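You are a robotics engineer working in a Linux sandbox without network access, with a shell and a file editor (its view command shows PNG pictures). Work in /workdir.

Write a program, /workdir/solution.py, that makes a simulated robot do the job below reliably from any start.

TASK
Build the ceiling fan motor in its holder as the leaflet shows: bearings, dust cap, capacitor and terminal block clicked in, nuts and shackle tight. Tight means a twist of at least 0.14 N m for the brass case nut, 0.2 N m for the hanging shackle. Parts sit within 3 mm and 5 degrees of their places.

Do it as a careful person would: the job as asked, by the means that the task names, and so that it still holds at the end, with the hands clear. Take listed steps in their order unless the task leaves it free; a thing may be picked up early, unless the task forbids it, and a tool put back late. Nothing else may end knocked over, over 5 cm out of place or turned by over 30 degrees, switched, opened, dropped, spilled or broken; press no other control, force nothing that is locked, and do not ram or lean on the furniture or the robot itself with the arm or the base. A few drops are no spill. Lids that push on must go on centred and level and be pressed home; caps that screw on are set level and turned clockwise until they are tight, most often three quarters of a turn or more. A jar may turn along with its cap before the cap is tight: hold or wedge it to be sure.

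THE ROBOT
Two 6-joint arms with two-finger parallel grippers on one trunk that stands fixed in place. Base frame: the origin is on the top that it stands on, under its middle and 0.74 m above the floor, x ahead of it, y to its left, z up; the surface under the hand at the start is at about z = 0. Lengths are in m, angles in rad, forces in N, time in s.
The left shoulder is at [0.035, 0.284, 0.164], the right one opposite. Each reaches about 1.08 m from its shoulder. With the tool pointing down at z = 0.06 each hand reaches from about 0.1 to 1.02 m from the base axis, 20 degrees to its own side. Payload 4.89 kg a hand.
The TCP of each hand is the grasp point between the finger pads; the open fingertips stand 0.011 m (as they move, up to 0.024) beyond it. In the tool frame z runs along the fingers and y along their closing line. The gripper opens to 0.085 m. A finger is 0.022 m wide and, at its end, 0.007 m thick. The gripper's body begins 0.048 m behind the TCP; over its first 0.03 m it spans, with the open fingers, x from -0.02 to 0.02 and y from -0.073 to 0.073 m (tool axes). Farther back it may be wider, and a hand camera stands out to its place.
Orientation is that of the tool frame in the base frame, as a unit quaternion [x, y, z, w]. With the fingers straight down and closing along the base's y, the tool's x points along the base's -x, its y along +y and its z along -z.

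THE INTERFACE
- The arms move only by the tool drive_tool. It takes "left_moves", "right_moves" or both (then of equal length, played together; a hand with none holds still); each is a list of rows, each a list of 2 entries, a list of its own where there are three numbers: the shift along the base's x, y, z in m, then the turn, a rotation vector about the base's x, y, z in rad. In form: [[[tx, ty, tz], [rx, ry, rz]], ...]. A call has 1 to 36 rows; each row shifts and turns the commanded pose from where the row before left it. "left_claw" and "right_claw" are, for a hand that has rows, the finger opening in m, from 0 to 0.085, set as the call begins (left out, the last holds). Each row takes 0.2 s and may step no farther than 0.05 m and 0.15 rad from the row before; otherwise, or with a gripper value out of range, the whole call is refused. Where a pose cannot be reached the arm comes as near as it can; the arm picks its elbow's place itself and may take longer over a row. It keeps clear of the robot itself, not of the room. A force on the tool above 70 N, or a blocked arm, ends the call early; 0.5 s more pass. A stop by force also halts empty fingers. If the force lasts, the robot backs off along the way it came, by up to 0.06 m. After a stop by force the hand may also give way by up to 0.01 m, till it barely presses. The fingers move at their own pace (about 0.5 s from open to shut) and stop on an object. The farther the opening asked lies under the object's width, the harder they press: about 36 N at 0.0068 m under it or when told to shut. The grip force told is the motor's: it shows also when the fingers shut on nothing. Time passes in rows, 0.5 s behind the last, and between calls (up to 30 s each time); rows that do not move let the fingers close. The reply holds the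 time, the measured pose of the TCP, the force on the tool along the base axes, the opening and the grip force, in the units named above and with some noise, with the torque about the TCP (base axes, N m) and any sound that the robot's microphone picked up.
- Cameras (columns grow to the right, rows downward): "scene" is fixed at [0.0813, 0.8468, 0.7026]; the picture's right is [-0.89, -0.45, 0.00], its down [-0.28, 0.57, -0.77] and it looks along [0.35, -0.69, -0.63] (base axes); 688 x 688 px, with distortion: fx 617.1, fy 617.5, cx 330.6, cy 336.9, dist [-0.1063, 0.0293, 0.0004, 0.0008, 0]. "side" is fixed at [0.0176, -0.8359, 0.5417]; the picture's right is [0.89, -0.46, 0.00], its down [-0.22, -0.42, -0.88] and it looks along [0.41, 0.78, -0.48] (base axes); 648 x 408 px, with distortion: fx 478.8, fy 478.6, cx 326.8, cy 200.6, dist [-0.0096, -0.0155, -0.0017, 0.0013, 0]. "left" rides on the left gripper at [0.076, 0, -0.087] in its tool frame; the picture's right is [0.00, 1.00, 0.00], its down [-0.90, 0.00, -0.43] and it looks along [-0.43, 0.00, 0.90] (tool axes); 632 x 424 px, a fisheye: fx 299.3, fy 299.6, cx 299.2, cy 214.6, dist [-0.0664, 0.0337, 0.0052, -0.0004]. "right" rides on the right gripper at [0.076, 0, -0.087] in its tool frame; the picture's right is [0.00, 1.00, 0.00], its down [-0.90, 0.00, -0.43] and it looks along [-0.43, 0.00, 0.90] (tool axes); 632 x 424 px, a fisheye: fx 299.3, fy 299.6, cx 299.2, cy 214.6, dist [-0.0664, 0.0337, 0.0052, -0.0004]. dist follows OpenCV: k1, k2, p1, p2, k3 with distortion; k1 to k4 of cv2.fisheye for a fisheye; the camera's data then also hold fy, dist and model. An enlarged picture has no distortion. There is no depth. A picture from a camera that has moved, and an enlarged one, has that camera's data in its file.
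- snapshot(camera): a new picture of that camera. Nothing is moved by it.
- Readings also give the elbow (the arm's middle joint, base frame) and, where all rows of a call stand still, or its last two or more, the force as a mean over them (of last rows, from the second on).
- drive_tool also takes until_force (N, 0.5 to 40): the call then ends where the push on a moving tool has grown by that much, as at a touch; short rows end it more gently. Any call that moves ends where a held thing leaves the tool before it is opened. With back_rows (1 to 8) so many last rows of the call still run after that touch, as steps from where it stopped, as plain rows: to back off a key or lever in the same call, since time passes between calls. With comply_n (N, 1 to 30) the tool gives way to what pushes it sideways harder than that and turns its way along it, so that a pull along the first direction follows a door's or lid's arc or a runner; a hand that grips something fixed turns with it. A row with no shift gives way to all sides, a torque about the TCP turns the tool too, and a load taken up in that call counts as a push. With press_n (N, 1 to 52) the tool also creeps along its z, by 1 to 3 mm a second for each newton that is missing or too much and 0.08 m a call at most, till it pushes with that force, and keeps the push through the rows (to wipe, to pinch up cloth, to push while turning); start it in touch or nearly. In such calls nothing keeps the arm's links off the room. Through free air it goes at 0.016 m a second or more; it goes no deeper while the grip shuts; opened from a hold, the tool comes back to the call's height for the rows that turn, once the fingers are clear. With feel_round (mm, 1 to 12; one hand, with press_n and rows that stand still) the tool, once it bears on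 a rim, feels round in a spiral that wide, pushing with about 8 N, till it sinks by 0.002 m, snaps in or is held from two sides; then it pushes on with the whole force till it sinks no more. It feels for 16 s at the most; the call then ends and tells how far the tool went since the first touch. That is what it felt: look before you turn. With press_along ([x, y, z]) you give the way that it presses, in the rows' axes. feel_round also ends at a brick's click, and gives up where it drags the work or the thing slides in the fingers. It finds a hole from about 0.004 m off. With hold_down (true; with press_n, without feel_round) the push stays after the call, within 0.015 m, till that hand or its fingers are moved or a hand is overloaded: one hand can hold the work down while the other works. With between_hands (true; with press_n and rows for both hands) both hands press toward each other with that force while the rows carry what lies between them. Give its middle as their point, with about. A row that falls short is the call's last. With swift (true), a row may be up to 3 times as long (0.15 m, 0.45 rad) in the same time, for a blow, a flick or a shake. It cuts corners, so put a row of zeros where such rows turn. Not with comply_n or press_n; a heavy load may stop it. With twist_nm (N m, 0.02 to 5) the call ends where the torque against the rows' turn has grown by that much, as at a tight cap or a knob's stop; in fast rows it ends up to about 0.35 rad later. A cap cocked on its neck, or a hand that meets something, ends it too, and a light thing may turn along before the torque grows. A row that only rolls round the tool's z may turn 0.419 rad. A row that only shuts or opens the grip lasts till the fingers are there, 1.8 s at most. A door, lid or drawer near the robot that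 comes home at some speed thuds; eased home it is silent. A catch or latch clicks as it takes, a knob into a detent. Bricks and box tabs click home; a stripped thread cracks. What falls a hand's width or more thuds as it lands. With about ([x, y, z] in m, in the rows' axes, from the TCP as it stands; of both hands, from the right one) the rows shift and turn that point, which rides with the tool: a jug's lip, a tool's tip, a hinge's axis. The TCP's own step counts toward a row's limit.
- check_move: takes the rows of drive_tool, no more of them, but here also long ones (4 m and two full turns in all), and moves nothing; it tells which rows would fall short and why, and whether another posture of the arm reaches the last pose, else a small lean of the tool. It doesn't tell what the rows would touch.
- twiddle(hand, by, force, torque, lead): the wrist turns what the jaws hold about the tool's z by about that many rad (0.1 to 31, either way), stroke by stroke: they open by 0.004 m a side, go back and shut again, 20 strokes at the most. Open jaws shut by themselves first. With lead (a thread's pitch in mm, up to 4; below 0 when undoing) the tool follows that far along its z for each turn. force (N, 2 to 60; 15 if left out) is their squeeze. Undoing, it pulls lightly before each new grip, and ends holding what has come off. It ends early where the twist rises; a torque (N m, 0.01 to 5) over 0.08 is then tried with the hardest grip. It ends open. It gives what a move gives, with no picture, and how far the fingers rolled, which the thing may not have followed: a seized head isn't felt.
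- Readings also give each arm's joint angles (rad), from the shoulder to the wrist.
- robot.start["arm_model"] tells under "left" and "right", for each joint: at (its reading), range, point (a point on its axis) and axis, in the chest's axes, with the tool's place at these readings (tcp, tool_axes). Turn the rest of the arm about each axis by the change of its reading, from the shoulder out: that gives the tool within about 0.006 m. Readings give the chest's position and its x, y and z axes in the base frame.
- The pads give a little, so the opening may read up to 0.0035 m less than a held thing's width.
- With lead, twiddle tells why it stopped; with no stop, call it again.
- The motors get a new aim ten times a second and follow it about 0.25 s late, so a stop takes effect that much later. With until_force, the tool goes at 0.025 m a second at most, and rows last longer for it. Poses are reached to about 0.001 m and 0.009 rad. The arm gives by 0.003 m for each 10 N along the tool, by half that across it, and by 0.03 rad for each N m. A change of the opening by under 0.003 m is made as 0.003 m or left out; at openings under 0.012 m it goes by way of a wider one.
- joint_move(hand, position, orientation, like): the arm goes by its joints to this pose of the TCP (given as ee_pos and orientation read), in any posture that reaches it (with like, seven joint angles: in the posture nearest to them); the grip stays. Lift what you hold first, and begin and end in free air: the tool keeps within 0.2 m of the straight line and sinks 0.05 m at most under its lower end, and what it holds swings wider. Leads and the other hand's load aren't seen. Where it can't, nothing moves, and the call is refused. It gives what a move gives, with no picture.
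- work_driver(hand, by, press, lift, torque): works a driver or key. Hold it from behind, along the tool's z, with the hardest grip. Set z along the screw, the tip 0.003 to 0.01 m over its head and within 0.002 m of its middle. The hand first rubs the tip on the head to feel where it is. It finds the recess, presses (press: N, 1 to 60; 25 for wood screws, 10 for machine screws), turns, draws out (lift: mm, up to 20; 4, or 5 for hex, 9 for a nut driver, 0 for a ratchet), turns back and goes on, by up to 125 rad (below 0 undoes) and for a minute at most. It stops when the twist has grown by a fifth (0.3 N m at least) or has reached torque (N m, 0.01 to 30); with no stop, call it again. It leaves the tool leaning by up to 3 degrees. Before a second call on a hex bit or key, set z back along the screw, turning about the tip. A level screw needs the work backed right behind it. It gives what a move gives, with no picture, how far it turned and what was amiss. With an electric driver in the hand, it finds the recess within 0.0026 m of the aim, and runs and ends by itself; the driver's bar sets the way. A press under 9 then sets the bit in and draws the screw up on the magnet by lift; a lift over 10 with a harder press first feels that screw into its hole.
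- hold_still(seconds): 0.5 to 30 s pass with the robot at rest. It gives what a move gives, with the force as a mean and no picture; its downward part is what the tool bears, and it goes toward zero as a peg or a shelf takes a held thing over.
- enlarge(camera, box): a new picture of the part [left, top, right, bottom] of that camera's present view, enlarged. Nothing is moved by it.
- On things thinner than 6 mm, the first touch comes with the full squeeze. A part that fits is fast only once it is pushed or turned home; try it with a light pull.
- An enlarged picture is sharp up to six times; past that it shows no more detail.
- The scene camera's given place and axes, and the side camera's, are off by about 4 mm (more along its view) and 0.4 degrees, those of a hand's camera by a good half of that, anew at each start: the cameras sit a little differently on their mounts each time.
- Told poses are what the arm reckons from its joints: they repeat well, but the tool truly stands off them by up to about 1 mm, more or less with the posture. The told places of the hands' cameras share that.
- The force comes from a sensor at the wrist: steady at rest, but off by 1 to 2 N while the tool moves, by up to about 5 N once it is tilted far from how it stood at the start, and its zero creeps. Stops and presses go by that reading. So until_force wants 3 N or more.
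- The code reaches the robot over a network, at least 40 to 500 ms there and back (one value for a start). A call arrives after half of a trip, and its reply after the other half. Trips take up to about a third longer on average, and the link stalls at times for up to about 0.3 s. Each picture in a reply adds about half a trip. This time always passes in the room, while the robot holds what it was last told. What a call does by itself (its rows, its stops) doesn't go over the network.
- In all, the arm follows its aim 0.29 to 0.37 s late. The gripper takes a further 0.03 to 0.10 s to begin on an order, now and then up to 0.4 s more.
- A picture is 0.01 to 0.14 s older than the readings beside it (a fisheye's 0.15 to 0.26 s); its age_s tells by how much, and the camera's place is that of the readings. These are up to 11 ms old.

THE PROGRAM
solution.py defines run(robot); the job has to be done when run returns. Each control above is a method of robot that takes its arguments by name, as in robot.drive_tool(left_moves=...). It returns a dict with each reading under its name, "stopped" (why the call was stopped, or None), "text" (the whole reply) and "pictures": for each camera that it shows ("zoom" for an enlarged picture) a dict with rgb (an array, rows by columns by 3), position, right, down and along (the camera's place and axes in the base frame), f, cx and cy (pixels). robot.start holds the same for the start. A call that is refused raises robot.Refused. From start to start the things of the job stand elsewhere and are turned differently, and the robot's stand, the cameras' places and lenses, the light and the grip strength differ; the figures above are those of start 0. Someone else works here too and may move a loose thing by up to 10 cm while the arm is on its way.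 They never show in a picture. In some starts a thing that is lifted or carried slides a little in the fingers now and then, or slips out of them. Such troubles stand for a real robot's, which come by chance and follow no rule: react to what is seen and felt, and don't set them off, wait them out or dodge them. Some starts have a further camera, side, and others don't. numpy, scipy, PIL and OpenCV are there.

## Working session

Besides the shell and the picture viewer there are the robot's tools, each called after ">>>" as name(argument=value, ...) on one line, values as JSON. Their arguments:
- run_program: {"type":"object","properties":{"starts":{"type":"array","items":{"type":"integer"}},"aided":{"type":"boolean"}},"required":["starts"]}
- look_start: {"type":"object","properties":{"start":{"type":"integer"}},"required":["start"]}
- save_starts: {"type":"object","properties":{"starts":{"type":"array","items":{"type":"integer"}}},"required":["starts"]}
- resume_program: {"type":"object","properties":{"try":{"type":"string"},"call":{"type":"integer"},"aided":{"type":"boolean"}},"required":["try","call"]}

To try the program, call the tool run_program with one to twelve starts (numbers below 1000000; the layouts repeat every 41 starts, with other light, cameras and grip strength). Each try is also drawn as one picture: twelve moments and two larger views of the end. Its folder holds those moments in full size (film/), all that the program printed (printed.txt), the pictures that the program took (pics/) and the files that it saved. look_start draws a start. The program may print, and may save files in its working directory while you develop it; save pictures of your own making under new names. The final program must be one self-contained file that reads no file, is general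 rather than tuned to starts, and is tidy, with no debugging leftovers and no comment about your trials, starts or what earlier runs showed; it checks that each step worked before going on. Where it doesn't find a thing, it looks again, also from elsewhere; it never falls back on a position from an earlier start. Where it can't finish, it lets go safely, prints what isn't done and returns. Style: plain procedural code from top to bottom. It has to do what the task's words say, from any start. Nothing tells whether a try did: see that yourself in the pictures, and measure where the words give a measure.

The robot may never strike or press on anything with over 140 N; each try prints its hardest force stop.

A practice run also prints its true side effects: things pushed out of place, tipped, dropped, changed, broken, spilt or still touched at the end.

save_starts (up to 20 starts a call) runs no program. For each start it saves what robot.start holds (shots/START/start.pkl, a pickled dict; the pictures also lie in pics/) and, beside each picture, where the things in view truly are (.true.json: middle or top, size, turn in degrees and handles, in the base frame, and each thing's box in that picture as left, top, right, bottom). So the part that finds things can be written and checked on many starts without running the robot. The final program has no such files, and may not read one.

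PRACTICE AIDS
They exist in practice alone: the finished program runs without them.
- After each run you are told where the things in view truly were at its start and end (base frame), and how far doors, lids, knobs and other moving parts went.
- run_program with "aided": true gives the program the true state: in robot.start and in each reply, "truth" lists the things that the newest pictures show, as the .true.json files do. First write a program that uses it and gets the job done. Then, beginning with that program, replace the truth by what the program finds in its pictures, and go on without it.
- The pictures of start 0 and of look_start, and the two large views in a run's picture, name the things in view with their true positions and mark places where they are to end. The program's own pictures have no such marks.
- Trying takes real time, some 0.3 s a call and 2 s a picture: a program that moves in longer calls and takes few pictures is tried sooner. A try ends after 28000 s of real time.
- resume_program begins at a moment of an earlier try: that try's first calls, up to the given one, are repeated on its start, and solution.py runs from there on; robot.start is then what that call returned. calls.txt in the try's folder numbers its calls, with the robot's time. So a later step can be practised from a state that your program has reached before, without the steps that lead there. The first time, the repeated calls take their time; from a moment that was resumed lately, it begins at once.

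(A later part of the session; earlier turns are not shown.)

```bash
cd /workdir && cat src/80_fit.py
```

```text
# ---------------------------------------------------------------- fitting a part

# Of each part: what it goes onto and, as heights of its foot over that thing's origin in mm, from where it is lowered,
# where it may catch on the way, below which it may be let go, how low the hand must be able to take it, and its home.
FITS = {'red bearing': ('case', 31, [27], 25, 23.5, 21),
        'rotor ring': ('case', 48, [44, 41], 38.5, 37.5, 34),
        'stator': ('case', 43, [39, 31], 27, 23, 22),
        'spacer': ('shaft', 181, [177, 94], 85, 60, 59.8),
        'cover': ('case', 181, [62, 51], 49, 44, 44),
        'washer': ('stud', 67, [64], 60, 56, 48.5),
        'nut': ('stud in washer', 67, [64], 60, 55, 50.5),
        'blue bearing': ('shaft', 181, [177, 94, 81], 85, 77, 74),
        'dust cap': ('shaft', 181, [167, 84, 81], 82, 77, 77),
        'carrier plate': ('shaft', 181, [177], 140, 94, 94),
        'terminal block': ('carrier plate', 12, [8], 7, 4, 3),
        'capacitor': ('carrier plate', 14, [10], 9, 4, 3),
        'sleeve': ('shaft', 181, [177], 150, 122, 121.8),
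        'canopy': ('shaft', 181, [139, 123, 97], 105, 95, 94.8),
        'shackle': ('shaft', 181, [177], 175, 168, 162.8)}
POCKETS = {'terminal block': (-24, 0), 'capacitor': (25, 0)}

# Parts that click in: the fingers' opening for pressing on them and the height of their top, in mm.
CLICKS = {'red bearing': (18, 10), 'blue bearing': (21, 11), 'dust cap': (26, 12), 'terminal block': (6, 17), 'capacitor': (14, 38)}

# Parts that screw on, and the twist in N m that makes them tight.
THREADS = {'nut': 0.14, 'shackle': 0.2}


def fitted(kind):
    return [thing for thing in known(kind) if not thing.get('loose')]


def target_for(kind):
    """What the next part of this kind goes onto, as it is known so far."""
    name = FITS[kind][0]
    if name.startswith('stud'):
        return dict(kind=name, T=W['case']['T'] @ frame(np.r_[STUDS[len(fitted(kind))], 0] * MM))
    return dict(kind=name, T=W['case']['T']) if name == 'shaft' else fitted(name)[0]


def seat(kind, target, height, yaw=0.):
    """The part's pose on its target with its foot at this height in mm."""
    return target['T'] @ frame(np.r_[POCKETS.get(kind, (0, 0)), height] * MM, rot(yaw * UP))


def yaws_for(kind):
    return np.radians(np.arange(0, 360, {'cover': 120, 'terminal block': 180}.get(kind, 15)))


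def lookouts(hand, T):
    """Two poses side by side, straight above the given one, where the open hand has room."""
    boxes, around = hand_boxes(0.085), scene(hand)
    for height in np.arange(0.02, 0.2, 0.01):
        poses = [shifted(T, height * UP + side * T[:3, 1]) for side in (-0.016, 0, 0.016)]
        if all(room_at(P, boxes, around) > 0.012 for P in poses):
            break
    return poses


def measure(thing, pics, rises=(0,)):
    """Measures a thing in the holder, near where it is thought to be. Tells how well it matches."""
    form, kind, T = form_of(thing), thing['kind'], thing['T']
    pics, poses = [screened(pic, thing) for pic in pics], [T]
    if kind in ('carrier plate', 'terminal block', 'capacitor', 'canopy'):
        poses += [turned(T, 0.035 * level(angle)) for angle in np.arange(6) * np.pi / 3]
    if kind in ('carrier plate', 'terminal block', 'shackle'):
        span = 90 if kind == 'shackle' else 12
        poses = [turned(P, yaw * UP) for P in poses for yaw in np.radians(np.arange(-span, span + 1, 3))]
    if kind == 'shaft':
        poses, rises = [shifted(T, (x, y, 0)) for x, y in product((-0.002, 0, 0.002), repeat=2)], (-1.5, 0, 1.5)
    tilt = 0.1 if kind in ('case', 'stud', 'stud in washer') else 1
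    found = [T] + [P for _, P in search(form, poses, pics, 0.004, 0.4 * MM, np.array(rises) * MM)[:3]]
    found = [fit(form, P, pics, (1, 1, 0.2 if len(rises) == 1 else 1, tilt, tilt, 2), reaches=(0.8, 0.6, 0.45, 0.35, 0.25, 0.2))
             for P in found]
    T = max(found, key=lambda P: match(form, P, pics, alone=False) - 10 * apart(P, thing['T'])[0])
    if kind == 'case':
        T = turned_to_marks('studs', T, pics, 8)
    log('sight', kind, pics[0].get('name'), round(match(form, T, pics, alone=False), 2), mm(moved(T, form['middle']) - middle_of(thing)), deg(rotvec(T[:3, :3] @ thing['T'][:3, :3].T)))
    thing['T'] = T
    return match(form, T, pics, alone=False)


def pictures_from(hand, poses, thing):
    pics = []
    for T in poses:
        travel(hand, T, claw=0.085)
        pics.append(photo(hand, middle_of(thing), form_of(thing)['size'] + 0.008))
    return pics


def take_aim(hand, T, target):
    """Measures what a part goes onto, with the hand turned as it will be at pose T. The motor has play in its holder."""
    pics = pictures_from(hand, lookouts(hand, T)[::2], target)
    before, middle = target['T'], middle_of(target)
    if measure(target, pics) < 0.3:
        target['T'] = before
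        raise Trouble(f"the {target['kind']} cannot be made out")
    ray = moved(target['T'], form_of(target)['height'] * UP) - np.mean([pic['eye'] for pic in pics], 0)
    target['T'] = shifted(target['T'], ray * (middle - middle_of(target))[2] / ray[2])
    for thing in W['things'] if target['kind'] != 'carrier plate' else ():
        if thing['kind'] in (*FITS, 'case') and not thing.get('loose') and thing is not target:
            thing['T'] = shifted(thing['T'], middle_of(target) - middle)


def foot_height(hand, target):
    return moved(inverse(target['T']), (tool(hand) @ W['held'][hand]['grip'])[:3, 3])[2] / MM


def slide_on(hand, kind, target, yaw):
    """Lowers the held part on its way home till it is held up, slowly where it may catch. Tells its height."""
    _, _, catches, _, lowest, home = FITS[kind]
    for force in (5, 7, 7):
        heights = [foot_height(hand, target)]
        while heights[-1] > home - 2:
            heights.append(heights[-1] - (1 if any(-2 < heights[-1] - z < 6 for z in catches + [lowest, home]) else 3.5))
        drive(hand, [carrying(hand, seat(kind, target, z, yaw)) for z in heights[1:]], wait=1, until_force=force)
        height = foot_height(hand, target)
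        log('slid to', round(height, 1), force_on(hand))
        if height < lowest + 1.5 or height > heights[0] - 1:
            break
    return height


def insert(hand, kind, target, yaw):
    """Brings the held part over its target and lowers it till it is safe to let go."""
    _, start, _, safe, _, _ = FITS[kind]
    travel(hand, carrying(hand, seat(kind, target, start + 20, yaw)), wait=2)
    look_in_hand(hand)
    above = carrying(hand, seat(kind, target, start, yaw))
    glide(hand, above, 0.004, until_force=6, wait=1)
    settle(hand, above)
    for _ in range(3):
        height = slide_on(hand, kind, target, yaw)
        holding(hand)
        if height < safe:
            return
        before = tool(hand)
        drive(hand, [], wait=4, press_n=8, feel_round=3, press_along=[0, 0, -1])
        log('felt', mm(tool(hand)[:3, 3] - before[:3, 3]))
        if foot_height(hand, target) > height - 1.5:
            break
        target = dict(target, T=shifted(target['T'], (tool(hand) - before)[:3, 3] * (1, 1, 0)))
    if foot_height(hand, target) > safe:
        raise Trouble(f'the {kind} does not go in')


def press_pose(hand, thing, centre, width):
    """The pose with the most room in which the fingertips bear on the centre of the part's top."""
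    around, yaw = scene(hand, [thing]), heading(W['aim'][hand][:3, 1]) + np.pi / 2
    stances = [(0, aside * MM) for aside in (0, 3, -3, 6, -6)]
    stances += [(lean, -0.011 * np.sign(lean)) for lean in np.outer(np.arange(0.1, 1.01, 0.1), (1, -1)).ravel()]
    poses = []
    for lean, aside in stances:
        R = downward(yaw, lean)
        T = frame(centre - R @ (aside, 0, finger_reach(width)), R)
        if arm_room(hand, T, hand_boxes(width), around) is not None:
            gaps = [hand_gap(shifted(T, z * UP), hand_boxes(wide, width), around['points'], 0.003)
                    for z, wide in ((0, width), (0.014, opening(hand)))]
            poses.append((min(0.0015, *gaps), T))
    if not poses:
        raise Trouble(f"no way to press on the {thing['kind']}")
    log('press pose', [round(p[0] * 1000, 1) for p in poses[:9]], deg(np.pi - tilt_of(max(poses, key=lambda item: item[0])[1])), mm(max(p[0] for p in poses)))
    return max(poses, key=lambda item: item[0])[1]


def press_home(hand, thing, home, force):
    """Presses on the part's top with both fingertips. Tells how far above its home it then is, in mm."""
    width, top = np.array(CLICKS[thing['kind']]) * MM
    T = press_pose(hand, thing, moved(home, top * UP), width)
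    rise(hand, max(0.002, T[2, 3] + 0.014 - W['aim'][hand][2, 3]))
    glide(hand, shifted(T, 0.014 * UP), 0.008, until_force=6)
    set_fingers(hand, width)
    log('press touch', mm(lower(hand, shifted(T, -0.004 * UP), 4, 0.001) - 0.004))
    drive(hand, [], wait=10, press_n=force, press_along=[0, 0, -1])
    log('pressed', mm(tool(hand)[:3, 3] - T[:3, 3]))
    glide(hand, shifted(T, 0.004 * UP), 0.003, wait=1)
    height = lower(hand, shifted(T, -0.004 * UP), 4, 0.001) - 0.004
    glide(hand, shifted(T, 0.012 * UP), 0.004)
    log('height after press', mm(height), W['heard'])
    return height / MM


def click_in(hand, thing, home):
    """Presses the part till it is heard to snap in, or sits as low as it does when it has."""
    for force in (32, 45):
        height = press_home(hand, thing, home, force)
        if W['heard'] and height < 2.5:
            return
    if height > 0.5:
        raise Trouble(f"the {thing['kind']} does not click in")


def window(hand, T, width, around):
    """How far the tool can roll round its axis from this pose: anticlockwise and clockwise."""
    boxes, ends = hand_boxes(width + 2 * FINGER_ROOM, width), []
    for way in (-0.1, 0.1):
        angle = 0
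        while True:
            P = turned(T, (angle + way) * T[:3, 2])
            if not arm_fits(hand, P, boxes, around, 0) or room_at(P, boxes, around, most=0.005) < 0.002:
                break
            angle += way
        ends.append(abs(angle))
    return ends


def roll(hand, T, start, end, step, claw, **options):
    """Sets the fingers at pose T rolled clockwise by start, then rolls on to end. Tells whether it was stopped."""
    angles = np.r_[start, start, np.linspace(start, end, int(abs(end - start) / step) + 2)]
    return drive(hand, [turned(T, angle * T[:3, 2]) for angle in angles], claw, **options)


def twist_on(hand):
    return W['reading'][hand + '_torque'][2]


def upright_at(spot, tips, width, R):
    """The tool's pose straight over the spot, turned like R, with its fingertips at this height in mm."""
    return frame((*spot[:2], tips * MM + finger_reach(width)), downward(heading(R[:, 1]) + np.pi / 2))


def turn_nut_down(hand, nut, grasp, T, back, ahead):
    """Turns the nut down its stud stroke by stroke, and at last in small steps. Tells the twists it met.

    grasp: where the hand holds it. T: where it takes hold anew. back, ahead: how far it has room to roll."""
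    angle, rolled, twists, stops, zeros = 0., 0., np.zeros(1), 0, [twist_on(hand)]
    tight = THREADS['nut']
    while rolled < 60 and (twists > 0.08).sum() < 20:
        if angle > ahead - 0.1:
            if grasp is not T:
                drive(hand, [], claw=nut['wide'], wait=3)
                glide(hand, turned(T, angle * T[:3, 2]), 0.002)
            roll(hand, T, angle, -back, 0.4, nut['wide'])
            grasp, angle = T, -back
            zeros.append(twist_on(hand))
        seated, before = max(twists[-3:]) > 0.08, joints_of(hand)[5]
        end = min(ahead, angle + (0.25 if seated else np.pi))
        stopped = roll(hand, grasp, angle, end, 0.07 if seated else 0.3, 0., wait=2, twist_nm=0.3 if seated else 0.14)
        gone = (joints_of(hand)[5] - before) * MIRROR[hand][1]
        angle, rolled = angle + gone, rolled + max(gone, 0.1)
        stopped = bool(stopped) and 'torque' in stopped
        twists, stops = np.r_[twists, 0.1 if stopped else twist_on(hand) - np.mean(zeros)], stops + (stopped and seated)
        log('rolled', round(rolled, 2), 'twist', round(twists[-1], 3), stops, mm(opening(hand)), force_on(hand))
        if abs(opening(hand) - nut['width']) > 0.004:
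            raise Missing('the nut has left the fingers')
        if max(twists) > 1.2 * tight and ((twists > 1.45 * tight).sum() + stops > 1 or (twists > 0.08).sum() > 9):
            break
    return max(*twists, 0.3 * (stops > 2))


def screw_nut(hand, nut):
    """Screws the nut on till it is tight, and lets go of it."""
    grasp = W['aim'][hand]
    T = upright_at(grasp[:3, 3], 69.5, nut['width'], grasp[:3, :3])
    if W['held'].pop(hand, None) and np.pi - tilt_of(grasp) > 0.035:
        grasp = T = upright_at((grasp @ nut['grip'])[:3, 3], 69.5, nut['width'], grasp[:3, :3])
        set_fingers(hand, nut['wide'])
        glide(hand, T, 0.002)
    nut['hold'] = T
    try:
        back, ahead = window(hand, T, nut['width'], scene(hand, [nut]))
        log('window', back, ahead)
        if back + ahead < 0.6:
            raise Trouble('no room to turn the nut')
        twist = turn_nut_down(hand, nut, grasp, T, back, ahead)
    finally:
        set_fingers(hand, nut['wide'])
    if twist < THREADS['nut']:
        raise Trouble(f'the nut took a twist of only {twist:.2f} N m')


def over_shackle(hand, shackle, turn, tips):
    """Takes the open hand over the shackle, with its closing line at this angle to the pin and room to roll on.

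    Gives the pose at which its fingertips are at the given height in mm, and that room."""
    poses = [upright_at(middle_of(shackle), tips, 0.025, shackle['T'][:3, :3] @ rot((turn + half) * UP)) for half in (0, np.pi)]
    T, room = max([(T, window(hand, T, 0.034, scene(hand, [shackle]))[1]) for T in poses], key=lambda item: item[1])
    travel(hand, shifted(T, (0.245 - tips * MM) * UP), claw=0.042)
    return T, room


def run_down(hand, shackle, T, strokes):
    """Runs the shackle down by half turns. The fingers drive it loosely, so that they do not lever on the shaft."""
    back, ahead = window(hand, T, 0.034, scene(hand, [shackle]))
    log('window', back, ahead)
    if back + ahead < np.pi:
        raise Trouble('no room to turn the shackle')
    end, zero = min(ahead, np.pi), joints_of(hand)[5]
    for goal, claw in [(min(end, 0.5), 0.)] + [(end, 0.0265), (end - np.pi, 0.042)] * strokes:
        for _ in range(3):
            if not roll(hand, T, (joints_of(hand)[5] - zero) * MIRROR[hand][1], goal, 0.4, claw):
                break
        log('stroke', round(goal, 1), mm(opening(hand)), force_on(hand))


def bear_down(hand, zero, forces, **options):
    """Presses down with each of the forces in turn, giving way to what pushes the tool sideways."""
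    for force in forces:
        aside = np.clip((force_on(hand) - zero) * 0.15, -1.2, 1.2) * (MM, MM, 0)
        drive(hand, [shifted(W['aim'][hand], aside)], wait=7, press_n=force, press_along=[0, 0, -1], **options)


def reach_canopy(hand):
    """Sets a fingertip on the canopy at each side of its boss. Gives the pose to withdraw to and the force's zero."""
    top, around = moved(fitted('canopy')[0]['T'], 0.054 * UP), scene(hand)
    for lean, yaw in product((64, 60), (80, 70, 90, 60, 100, 50, 110, 120)):
        R = downward(-np.radians(yaw) * MIRROR[hand][1], -np.radians(lean))
        T = frame(top - R @ (0.011, 0, finger_reach(0.054)), R)
        away = shifted(T, 0.008 * UP - 0.14 * R[:, 2])
        if joints_for(hand, T) is not None and route(hand, W['aim'][hand], away, hand_boxes(0.085, 0.054), around):
            travel(hand, away, claw=0.054)
            stopped, zero = glide(hand, shifted(T, 0.008 * UP), 0.01, until_force=6, wait=3), force_on(hand)
            if stopped or lower(hand, shifted(T, -0.006 * UP), 4, 0.001) > 0.011:
                glide(hand, away, 0.01)
                raise Trouble('the fingers met something at the canopy')
            return away, zero
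    raise Trouble('the canopy cannot be held')


def wind_up(hand, room):
    """Turns the gripped shackle in small steps till it is well tight or the shaft slips. Tells the twist it takes."""
    zero, twists = twist_on(hand), [0.] * 3
    while len(twists) - 3 < room / 0.12 - 1 and np.mean(twists[-3:]) < 1.4 * THREADS['shackle']:
        drive(hand, [turned(W['aim'][hand], -angle * UP) for angle in (0.06, 0.12)])
        twists.append(twist_on(hand) - zero)
        log('twist', round(twists[-1], 3), mm(opening(hand)), mm(tool(hand)[:3, 3]), force_on(hand), force_on(OTHER[hand]))
    return max(np.convolve(twists, np.ones(3) / 3))


def pull_tight(hand, shackle, hold):
    """Turns the shackle by its cheeks, while both hands press so that friction holds the shaft. Tells the twist.

    hold: the force on the canopy. It is raised by steps and kept low, lest a part that has clicked in comes out."""
    (T, room), other = over_shackle(hand, shackle, 0, shackle['T'][2, 3] / MM + 48.5), OTHER[hand]
    (away, other_zero), twist = reach_canopy(other), 0.
    try:
        lower(hand, T, 5, 0.004)
        drive(hand, [], wait=3)
        zero = force_on(hand)
        set_fingers(hand, 0.)
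        log('cheeks', mm(opening(hand)), mm(tool(hand)[:3, 3] - T[:3, 3]), zero, force_on(hand), other_zero, force_on(other), room)
        if gripping(hand, 'shackle', 0.0264, 0.002):
            bear_down(other, other_zero, (12, 22, hold), hold_down=True)
            bear_down(hand, zero, (15, 30, 43, 43))
            twist = wind_up(hand, room)
            bear_down(hand, zero, (20, 2))
    finally:
        set_fingers(hand, 0.042)
        rise(hand, 0.04)
        rise(other, 0.02)
        glide(other, away)
    return twist


def screw_shackle(hand, shackle):
    """Screws the shackle on till it is tight, and lets go of it."""
    home, twist = shackle['home'], 0.
    if hand in W['held']:
        let_go(hand)
        T = upright_at(home[:3, 3], 196, 0.025, tool(hand)[:3, :3])
        glide(hand, T, 0.002)
        settle(hand, T)
        run_down(hand, shackle, T, 9)
    for hold in (26, 30, 33, 36):
        if step_back(hand, shackle) == 'gone':
            raise Missing('the shackle is not on the shaft')
        height = (shackle['T'] - home)[2, 3] / MM
        log('shackle height', round(height, 1), deg(heading(shackle['T'][:3, 0])))
        if height < 1.2:
            twist = max(twist, pull_tight(hand, shackle, hold))
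            if twist > 1.2 * THREADS['shackle']:
                return
        else:
            T = over_shackle(hand, shackle, np.pi / 2, 196)[0]
            if lower(hand, T, 5, 0.004) < 0.002:
                run_down(hand, shackle, T, int(height / 0.75) + 2)
    if twist < THREADS['shackle']:
        raise Trouble(f'the shackle took a twist of only {twist:.2f} N m')


def make_fast(hand, thing):
    """Screws the part tight, clicks it in or just lets go of it, as its kind asks."""
    if thing['kind'] == 'nut':
        screw_nut(hand, thing)
    elif thing['kind'] == 'shackle':
        screw_shackle(hand, thing)
    elif hand in W['held']:
        let_go(hand)
    if thing['kind'] in CLICKS:
        click_in(hand, thing, thing['home'])
    thing['fast'] = True


def verdict(thing, pics):
    """Tells whether the pictures show a part that was put in as 'home', as sitting 'high' in its place, or as 'gone'."""
    thing['T'] = thing['home']
    before, score = middle_of(thing), measure(thing, pics, np.arange(-2, 9))
    off = middle_of(thing) - before
    if score < 0.4 or norm(off[:2]) > 0.004:
        return 'gone'
    if abs(off[2]) > 0.0027 or tilt_of(thing['T']) > 0.07:
        return 'high'
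    if thing['kind'] != 'shackle':
        thing['T'] = shifted(thing['T'], -off[2] * UP)
    return 'home'


def step_back(hand, thing):
    """Backs away from the part just put in and tells how it sits."""
    thing['T'] = thing['home']
    poses = lookouts(hand, W['aim'][hand])
    glide(hand, poses[1], 0.012)
    return verdict(thing, pictures_from(hand, poses[::2], thing))
```

```bash
cd /workdir && cat src/70_handle.py src/60_grip.py
```

```text
# ---------------------------------------------------------------- picking up and setting down

def lower(hand, T, force=5, step=0.002):
    """Lowers the tool to the pose, or till it meets something. Tells how far above the pose it has ended."""
    glide(hand, T, step, until_force=force)
    return tool(hand)[2, 3] - T[2, 3]


def rise(hand, height, **options):
    return glide(hand, shifted(W['aim'][hand], height * UP), 0.012, **options)


def set_fingers(hand, width):
    drive(hand, [], claw=width, wait=4)


def shut_on(hand, kind, width):
    """Grips a part: a washer gently, lest it flips, and the rubber sleeve so lightly that it stays round."""
    if kind == 'sleeve':
        for squeeze in (0.0012, 0.0016, 0.002):
            set_fingers(hand, width + FINGER_ROOM)
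            set_fingers(hand, width - squeeze)
            log('sleeve', mm(squeeze), mm(opening(hand)), grip_force(hand))
            if grip_force(hand) > 1.8:
                break
    else:
        for claw in (0.0175, 0.0135) if kind == 'washer' else (0,):
            set_fingers(hand, claw)


def gripping(hand, kind, width, give):
    """Tells whether the fingers stand on a part of this width, or of up to give less."""
    return -give < opening(hand) - width < 0.0028 and (grip_force(hand) > 4 or kind == 'sleeve')


def holding(hand):
    """Makes sure that the part is still between the fingers."""
    thing = W['held'][hand]
    if thing['slipped'] or not gripping(hand, thing['kind'], thing['width'], 0.0025):
        raise Missing(f"the {thing['kind']} has left the fingers")


def look_again(hand, thing):
    """Makes sure, from just above it, that the part still lies as it was measured."""
    form = form_of(thing)
    pics = [screened(photo(hand, middle_of(thing), form['size'] + 0.01), thing)]
    here, best = (fit(form, T, pics, (1, 1, 0.2, 0.3, 0.3, 2), reaches=(1, 0.7, 0.5, 0.35))
                  for T in (thing['T'], search(form, [thing['T']], pics, 0.008, 0.5 * MM)[0][1]))
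    scores = [match(form, T, pics, alone=False) for T in (here, best)]
    log('hover', thing['kind'], pics[0].get('name'), np.round(scores, 2), 'here', mm(here[:3, 3] - thing['T'][:3, 3]), deg(rotvec(here[:3, :3] @ thing['T'][:3, :3].T)), 'best', mm(best[:3, 3] - thing['T'][:3, 3]))
    T = best if scores[1] > scores[0] + 0.12 else here
    if max(scores) < 0.3 or apart(T, thing['T'])[0] > 0.0035:
        raise Missing(f"the {thing['kind']} has been moved")
    thing['T'] = T


def pick_up(thing, plan):
    hand, wide = plan['hand'], plan['width'] + 2 * FINGER_ROOM
    thing['T'] = plan['T']
    height = hover_height(thing, thing['T'] @ plan['G'], plan['width'])
    make_way(hand, plan['park'])
    W['misses'].append(thing['T'] @ plan['G'])
    travel(hand, shifted(thing['T'] @ plan['G'], height * UP), claw=wide, wait=2)
    look_again(hand, thing)
    grasp = thing['T'] @ plan['G']
    heights = [height, *np.arange(height - 0.002, 0.01, -0.004), 0.008, 0.006, 0.004, 0.002, 0]
    if drive(hand, [shifted(grasp, z * UP) for z in heights], until_force=6) and apart(tool(hand), grasp)[0] > 0.002:
        rise(hand, height)
        raise Missing(f"the fingers met something at the {thing['kind']}")
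    settle(hand, grasp)
    off = moved(inverse(tool(hand)), grasp[:3, 3])
    shut_on(hand, thing['kind'], plan['width'])
    log('gripped', mm(off), 'width', mm(opening(hand)), mm(plan['width']), W['reading'][hand + '_grasp_force'], force_on(hand))
    if not gripping(hand, thing['kind'], plan['width'], 0.007):
        set_fingers(hand, wide)
        rise(hand, height)
        raise Missing(f"the fingers missed the {thing['kind']}")
    W['misses'].pop()
    thing.update(grip=shifted(inverse(plan['G']), 0.5 * off * (1, 0, 1)), width=opening(hand), wide=wide, slipped=False)
    W['held'][hand] = thing
    rise(hand, 0.045, wait=1)
    holding(hand)


def look_in_hand(hand):
    """Measures how the part sits in the fingers, also where it has slid or turned in them."""
    thing = W['held'][hand]
    holding(hand)
    form, T, closing = form_of(thing), tool(hand) @ thing['grip'], tool(hand)[:3, 1]
    middle = moved(T, form['middle'])
    pics = [photo(hand, middle, form['size'] + 0.012)]
    ray = unit(middle - pics[0]['eye'])
    axes = np.c_[unit(cross(closing, ray)), closing, unit(ray - closing * (ray @ closing))]
    large, reaches = form['size'] > 0.04, (1.5, 1, 0.7, 0.5, 0.35, 0.25)
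    F = fit(form, T, pics, (1, 2, 0.3 if large else 0.03, 0.3, 0.5 if large else 0.1, 0.3), axes, reaches)
    poses = [shifted(turned(T, angle * closing, middle), -drop * UP)
             for angle in np.radians(np.arange(-30, 31, 3)) for drop in (-0.003, 0, 0.003, 0.006, 0.01)]
    slid = max((fit(form, S, pics, (2, 2, 1 if large else 0.2, 1, 3, 1), axes, reaches)
                for _, S in search(form, poses, pics, 0.003, 0.5 * MM)[:8]), key=lambda S: evidence(form, S, pics))
    for name, S in (('in hand', F), ('  slid', slid)):
        log(name, pics[0]['name'], round(match(form, T, pics), 2), round(match(form, S, pics), 2), round(evidence(form, S, pics)), mm((moved(S, form['middle']) - middle) @ tool(hand)[:3, :3]), deg(rotvec(S[:3, :3] @ T[:3, :3].T) @ tool(hand)[:3, :3]))
    if match(form, slid, pics) > match(form, F, pics) + 0.1 and evidence(form, slid, pics) > 1.3 * evidence(form, F, pics):
        F = slid
    if thing['kind'] == 'sleeve' and match(form, F, pics) < 0.3:
        thing['slipped'] = True
        holding(hand)
    if thing['kind'] == 'cover':
        F = turned_to_marks('holes', F, pics, 5)
    thing['grip'] = inverse(tool(hand)) @ F


def carrying(hand, T):
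    """The pose of the tool that puts the part it holds at this pose."""
    return T @ inverse(W['held'][hand]['grip'])


def let_go(hand):
    """Opens the fingers and notes where the part is."""
    thing = W['held'].pop(hand)
    thing['T'] = tool(hand) @ thing['grip']
    set_fingers(hand, thing['wide'])
    return thing


def set_down(hand, T):
    travel(hand, carrying(hand, shifted(T, 0.03 * UP)))
    look_in_hand(hand)
    if lower(hand, carrying(hand, shifted(T, 0.006 * UP)), 5, 0.003) > 0.002:
        W['things'].append(dict(kind='lump', T=frame(moved(T, form_of(W['held'][hand])['middle']) * (1, 1, 0))))
        raise Trouble('something lies in the way')
    short = lower(hand, carrying(hand, shifted(T, -0.004 * UP)), 3.5, 0.001)
    log('set down', mm(short - 0.004))
    thing = let_go(hand)
    thing.update(T=T, sure=False)
    rise(hand, hover_height(thing, tool(hand), thing['wide']))


# ---------------------------------------------------------------- choosing a grip

# Of each part, in mm: half its width at the grip, the stretch of its height that the pads may touch and how low they
# may reach as it is fitted. Then in degrees the least, the best and the greatest lean of the hand for fitting it.
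GRIPS = {'red bearing': (16, 0, 10, 5, (-30, 10, 50)),
         'rotor ring': (6.2, 3, 17, 9, (-30, 0, 30)),
         'stator': (4.9, 116, 148, 100, (-50, 0, 50)),
         'spacer': (10.7, 0, 14, 3, (-60, 40, 60)),
         'cover': (22, 25, 36.5, 26.5, (30, 40, 60)),
         'washer': (8, 0, 2, -4.5, (-20, 0, 30)),
         'nut': (9.9, 16, 28, 14, (0, 0, 0)),
         'blue bearing': (17.5, 0, 11, 5, (20, 40, 60)),
         'dust cap': (25, 0, 11, 1.5, (20, 40, 60)),
         'carrier plate': (9.4, 11, 27.8, 11.5, (0, 30, 60)),
         'terminal block': (15, 0, 11.5, 6, (-40, 0, 40)),
         'capacitor': (12.6, 18, 38, 18, (-50, 0, 50)),
         'sleeve': (9.4, 8, 27, 8, (0, 30, 60)),
         'canopy': (14.8, 56, 68, 57.5, (0, 30, 50)),
         'shackle': (16.2, 32, 53, 28, (0, 0, 0))}
FINGER_ROOM = 0.004
STEEPEST = np.radians(62)


def stations(kind, T):
    """Where the part can be gripped: a frame whose y is the closing line, the width, and the length along z to touch."""
    half, low, high = np.array(GRIPS[kind][:3]) * MM
    middle, found = (low + high) / 2 * UP, []
    for yaw in range(0, 360, 90 if kind in ('terminal block', 'shackle') else 15):
        R = rot(np.radians(yaw) * UP)
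        width = {'terminal block': 0.0154, 'shackle': 0.0266}.get(kind, 2 * half) if yaw % 180 else 2 * half
        for out in (0.0537, -0.0537) if kind == 'rotor ring' else (0,):
            found.append((frame(middle + out * R[:, 1], R), width, high - low))
    if abs(T[2, 2]) < 0.5 and kind in ('nut', 'spacer', 'sleeve', 'capacitor', 'shackle'):
        length, up = W['shapes'][kind]['height'], unit(T[2, :3] * [1, 1, 0])
        found += [(frame(length / 2 * UP, np.c_[cross(way, up), way, up]), length, 0.01) for way in (UP, -UP)]
    return found


def seat_pads(S, width, length, lean, floors, aside):
    """The tool's pose on the part that gives the pads the best touch at a station, and the length of that touch.

    floors: planes (normal, height) in the part's frame that the pads stay above. aside: where on the pads it lies."""
    R, tip = S[:3, :3] @ downward(0, lean), finger_reach(width)
    x, z = (grid.ravel() * MM for grid in np.meshgrid([aside / MM] if aside else np.arange(-12, 12.1), np.arange(-15, 40, 0.5)))
    corners = box_corners(hand_boxes(width + 2 * FINGER_ROOM, width)[:2]).reshape(-1, 3)
    along = np.linspace(-0.5, 0.5, 25) * length
    across, depth = x[:, None] + along * np.sin(lean), tip - z[:, None] + along * np.cos(lean)
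    touching = (abs(across) < 0.0095) * (depth > 0.0025) * (depth < 0.0355)
    for normal, height in floors:
        n = normal @ R
        touching *= ((corners @ n).min() - x * n[0] - z * n[2] + normal @ S[:3, 3] > height - 1e-5)[:, None]
    firm = length * np.mean(touching * np.minimum(1, 0.3 + depth / 0.008), 1)
    i = np.argmax((firm - 0.2 * abs(x) + 0.02 * z + 1) * (firm > 0))
    return frame(S[:3, 3] - R @ (x[i], 0, z[i]), R), length * touching[i].mean()


def grips_on(thing, fitting, thorough):
    """Grips on the part as it lies, each with a cost. With fitting, only those with which it can be fitted.

    With thorough, also those that take it with the pads' edges or high up."""
    kind, grips = thing['kind'], []
    floor, (least, best, most) = GRIPS[kind][3] * MM, GRIPS[kind][4]
    ground = cloud_of(thing)[:, 2].min() + (floor if kind == 'washer' else 0.0015)
    rises, asides = ((0, 0.005, 0.0115), (0, -0.005, 0.005, -0.008, 0.008)) if thorough else ((0, 0.005), (0,))
    if kind == 'washer':
        rises, asides = (0,), (-0.004,)
    flipped = turned(thing['T'], thing['T'][:3, 0] * np.pi, middle_of(thing))
    for T in (thing['T'], flipped) if kind in REVERSIBLE else (thing['T'],):
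        seats = {}
        for S, width, length in stations(kind, T):
            slope, lengthwise = abs(T[2, :3] @ S[:3, 1]), S[2, 2] < 0.9
            for lean in range(least, most + 1, 10) if fitting else range(-170, 181, 10):
                steep = np.pi - tilt_of(T[:3, :3] @ S[:3, :3] @ downward(0, np.radians(lean)))
                if steep > STEEPEST or slope > 0.6 or (fitting and (lengthwise or (kind == 'shackle' and width > 0.03))):
                    continue
                for rise, aside in product(rises, asides):
                    floors = [(T[2, :3], ground + rise - T[2, 3])]
                    floors += [(UP, floor if fitting else 0.0015)] * (abs(lean) < 62 and not lengthwise)
                    key = (lean, rise, aside, width, *np.round(T[2, :3] @ S[:3, :3], 2))
                    if key not in seats:
                        G, touch = seat_pads(S, width, length, np.radians(lean), floors, aside)
                        seats[key] = inverse(S) @ G, touch
                    G, touch = seats[key]
                    if touch > min(0.002, 0.4 * length) and not (grips and np.allclose(grips[-1]['G'], S @ G)):
                        cost = 0.3 * steep ** 2 + 2 * slope + 20 * rise + 30 * abs(aside) + 0.004 / (touch + 0.002)
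                        grips.append(dict(cost=cost + 0.01 * abs(lean - best) * fitting, T=T, S=S, G=S @ G, width=width, lean=lean))
    return grips


def boxes_for(grip):
    return hand_boxes(grip['width'] + 2 * FINGER_ROOM, grip['width'])


def hover_height(thing, T, width):
    """How far the hand has to rise from its grip for the fingertips to be well above the part."""
    tips = moved(T, box_corners(hand_boxes(width)[:2]))[..., 2].min()
    return max(cloud_of(thing)[:, 2].max() - tips + 0.012, 0.03)


def crowding(room):
    """The cost of having so little room."""
    return np.inf if room < 0.0007 else 0.0015 / room


def hand_cost(T, boxes, around):
    """The cost, for its lack of room, of the hand's coming straight down to this pose."""
    cost = 0
    for z in (0, 0.012, 0.03):
        if cost < np.inf:
            cost = max(cost, crowding(room_at(shifted(T, z * UP), boxes, around, most=0.01)))
    return cost


def arm_fits(hand, T, boxes, around, rise):
    """Tells whether the arm can take this pose, rise from it, and still has a little room to roll."""
    rooms = (arm_room(hand, shifted(T, z * UP), boxes, around) for z in {0, rise / 2, rise})
    return all(room is not None for room in rooms) and abs(joints_for(hand, T)[5]) < JOINT_HIGH[5] - 0.12


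def best_goal(hand, grip, goals, around):
    """Of the (cost, pose) goals for the part the one that suits this grip best: (cost, pose of the tool)."""
    boxes, options, best = boxes_for(grip), [], (np.inf, None)
    for cost, goal in goals:
        T = goal @ grip['G']
        q = joints_for(hand, T)
        if q is not None:
            options.append((cost + 0.1 * abs(q[5]) + 0.1 * abs(q[4] - np.pi / 2), T))
    for cost, T in sorted(options, key=lambda option: option[0]):
        if cost + crowding(0.008) < best[0]:
            cost += hand_cost(T, boxes, around)
            if cost < best[0] and arm_fits(hand, T, boxes, around, 0.09):
                best = (cost, T)
    return best


def misses_like(T):
    """How often a grip with about this pose of the tool has gone wrong."""
    return sum(norm((T - M)[:3, 3]) < 0.02 and T[:3, 2] @ M[:3, 2] > 0.9 and abs(T[:3, 1] @ M[:3, 1]) > 0.85 for M in W['misses'])


def plan_grip(thing, goals_for, fitting, thorough=False):
    """The best hand and grip to take the part from where it lies to one of its goals; None if there is none."""
    arounds = {(hand, park): scene(hand, [thing], park) for hand in HANDS for park in range(len(PARKS))}
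    own, costs = np.float32(thinned(form_of(thing)['cloud'], 1500).T), hand_costs(middle_of(thing))
    options = [(grip['cost'] + missed + costs[hand] + 0.3 * (W['parked'][OTHER[hand]] != park), hand, park, grip)
               for grip in grips_on(thing, fitting, thorough) for missed in [misses_like(grip['T'] @ grip['G'])]
               for hand, park in arounds]
    ends, best = {}, dict(cost=np.inf)
    for cost, hand, park, grip in sorted(options, key=lambda option: option[0]):
        G, T, boxes, around = grip['G'], grip['T'] @ grip['G'], boxes_for(grip), arounds[hand, park]
        key = (hand, park, *np.round(np.r_[inverse(G)[:3, 3] * 10, G[2, :3], G[0, :3] * (thing['kind'] in KEYED)], 3))
        if cost + grip.get('crowding', 0.15) + ends.get(key, (0.3,))[0] >= best['cost']:
            continue
        if 'crowding' not in grip:
            nearly_shut = hand_boxes(grip['width'] + 2 * FINGER_ROOM, grip['width'] + 0.003)
            grip['crowding'] = hand_cost(T, boxes, around) if hand_gap(G, nearly_shut, own, 0.002) > 0.0005 else np.inf
        cost += grip['crowding']
        if cost < best['cost'] and arm_fits(hand, T, boxes, around, hover_height(thing, T, grip['width'])):
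            if key not in ends:
                ends[key] = best_goal(hand, grip, goals_for(hand, grip, around), around)
            if cost + ends[key][0] < best['cost']:
                best = dict(grip, hand=hand, park=park, goal=ends[key][1] @ inverse(G), cost=cost + ends[key][0])
    return best if 'hand' in best else None


def free_spots(thing):
    """For each hand the places on the bench with the most room for setting the part down."""
    tree, spots = cKDTree(scene('right', [thing])['points'][:2].T), {}
    grid = np.array([(x, y, 0) for x in np.arange(0.2, 0.63, 0.015) for y in np.arange(-0.5, 0.45, 0.015)])
    grid = grid[[within_reach('part', spot + (0.06, 0, 0)) and within_reach('part', spot - (0, 0.05, 0)) for spot in grid]]
    room = tree.query(grid[:, :2])[0] - form_of(thing)['size']
    for hand in HANDS:
        reach = norm((grid * MIRROR[hand] - SHOULDER)[:, :2])
        cost = (0.015 / np.clip(room, 1e-4, 0.06) + 5 * np.maximum(0, abs(reach - 0.48) - 0.12) + 0.5 * norm(grid - middle_of(thing))
                + 3 * np.maximum(0, (grid * MIRROR[hand])[:, 1] - 0.1))
        spots[hand] = []
        for i in np.argsort(cost):
            if len(spots[hand]) < 3 and room[i] > 0.012 and all(norm(grid[i] - spot) > 0.06 for _, spot in spots[hand]):
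                spots[hand].append((cost[i], grid[i]))
    return spots


def plan_move(thing):
    """A plan to set the part down at a free place: upright, or else on its side so that it can be stood up next."""
    kind, spots, boxes = thing['kind'], free_spots(thing), hand_boxes(0.04)
    places = {}
    for hand in HANDS:
        around = scene(hand, [thing], 0)
        places[hand] = [(cost, spot, R) for cost, spot in spots[hand] for R in rest_axes(UPRIGHT, 360, 30)]
        for cost, spot, R in list(places[hand]) if len(KINDS[kind][3]) > 1 else ():
            T = frame(spot + R @ (0.025, 0, 0.025), R @ downward(0, -0.6))
            if hand_cost(T, boxes, around) < 0.2 and arm_fits(hand, T, boxes, around, 0.05) and norm(spot - middle_of(thing)) > 0.02:
                places[hand] += [(cost + 3, spot, R @ rot(ON_SIDE) @ rot(turn * UP)) for turn in (0, np.pi)]

    def goals_for(hand, grip, around):
        S = grip['S'][:3, :3]
        roll = rot(-heading(S[:, 0] if S[2, 2] > 0.9 else S[:, 2]) * UP)
        return [(cost, resting(kind, R @ roll, spot)) for cost, spot, R in places[hand]
                if (R @ roll @ grip['G'][:3, :3])[2, 2] < -np.cos(STEEPEST) and abs(R[2] @ roll @ S[:, 1]) < 0.1]

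    return plan_grip(thing, goals_for, False) or plan_grip(thing, goals_for, False, True)
```

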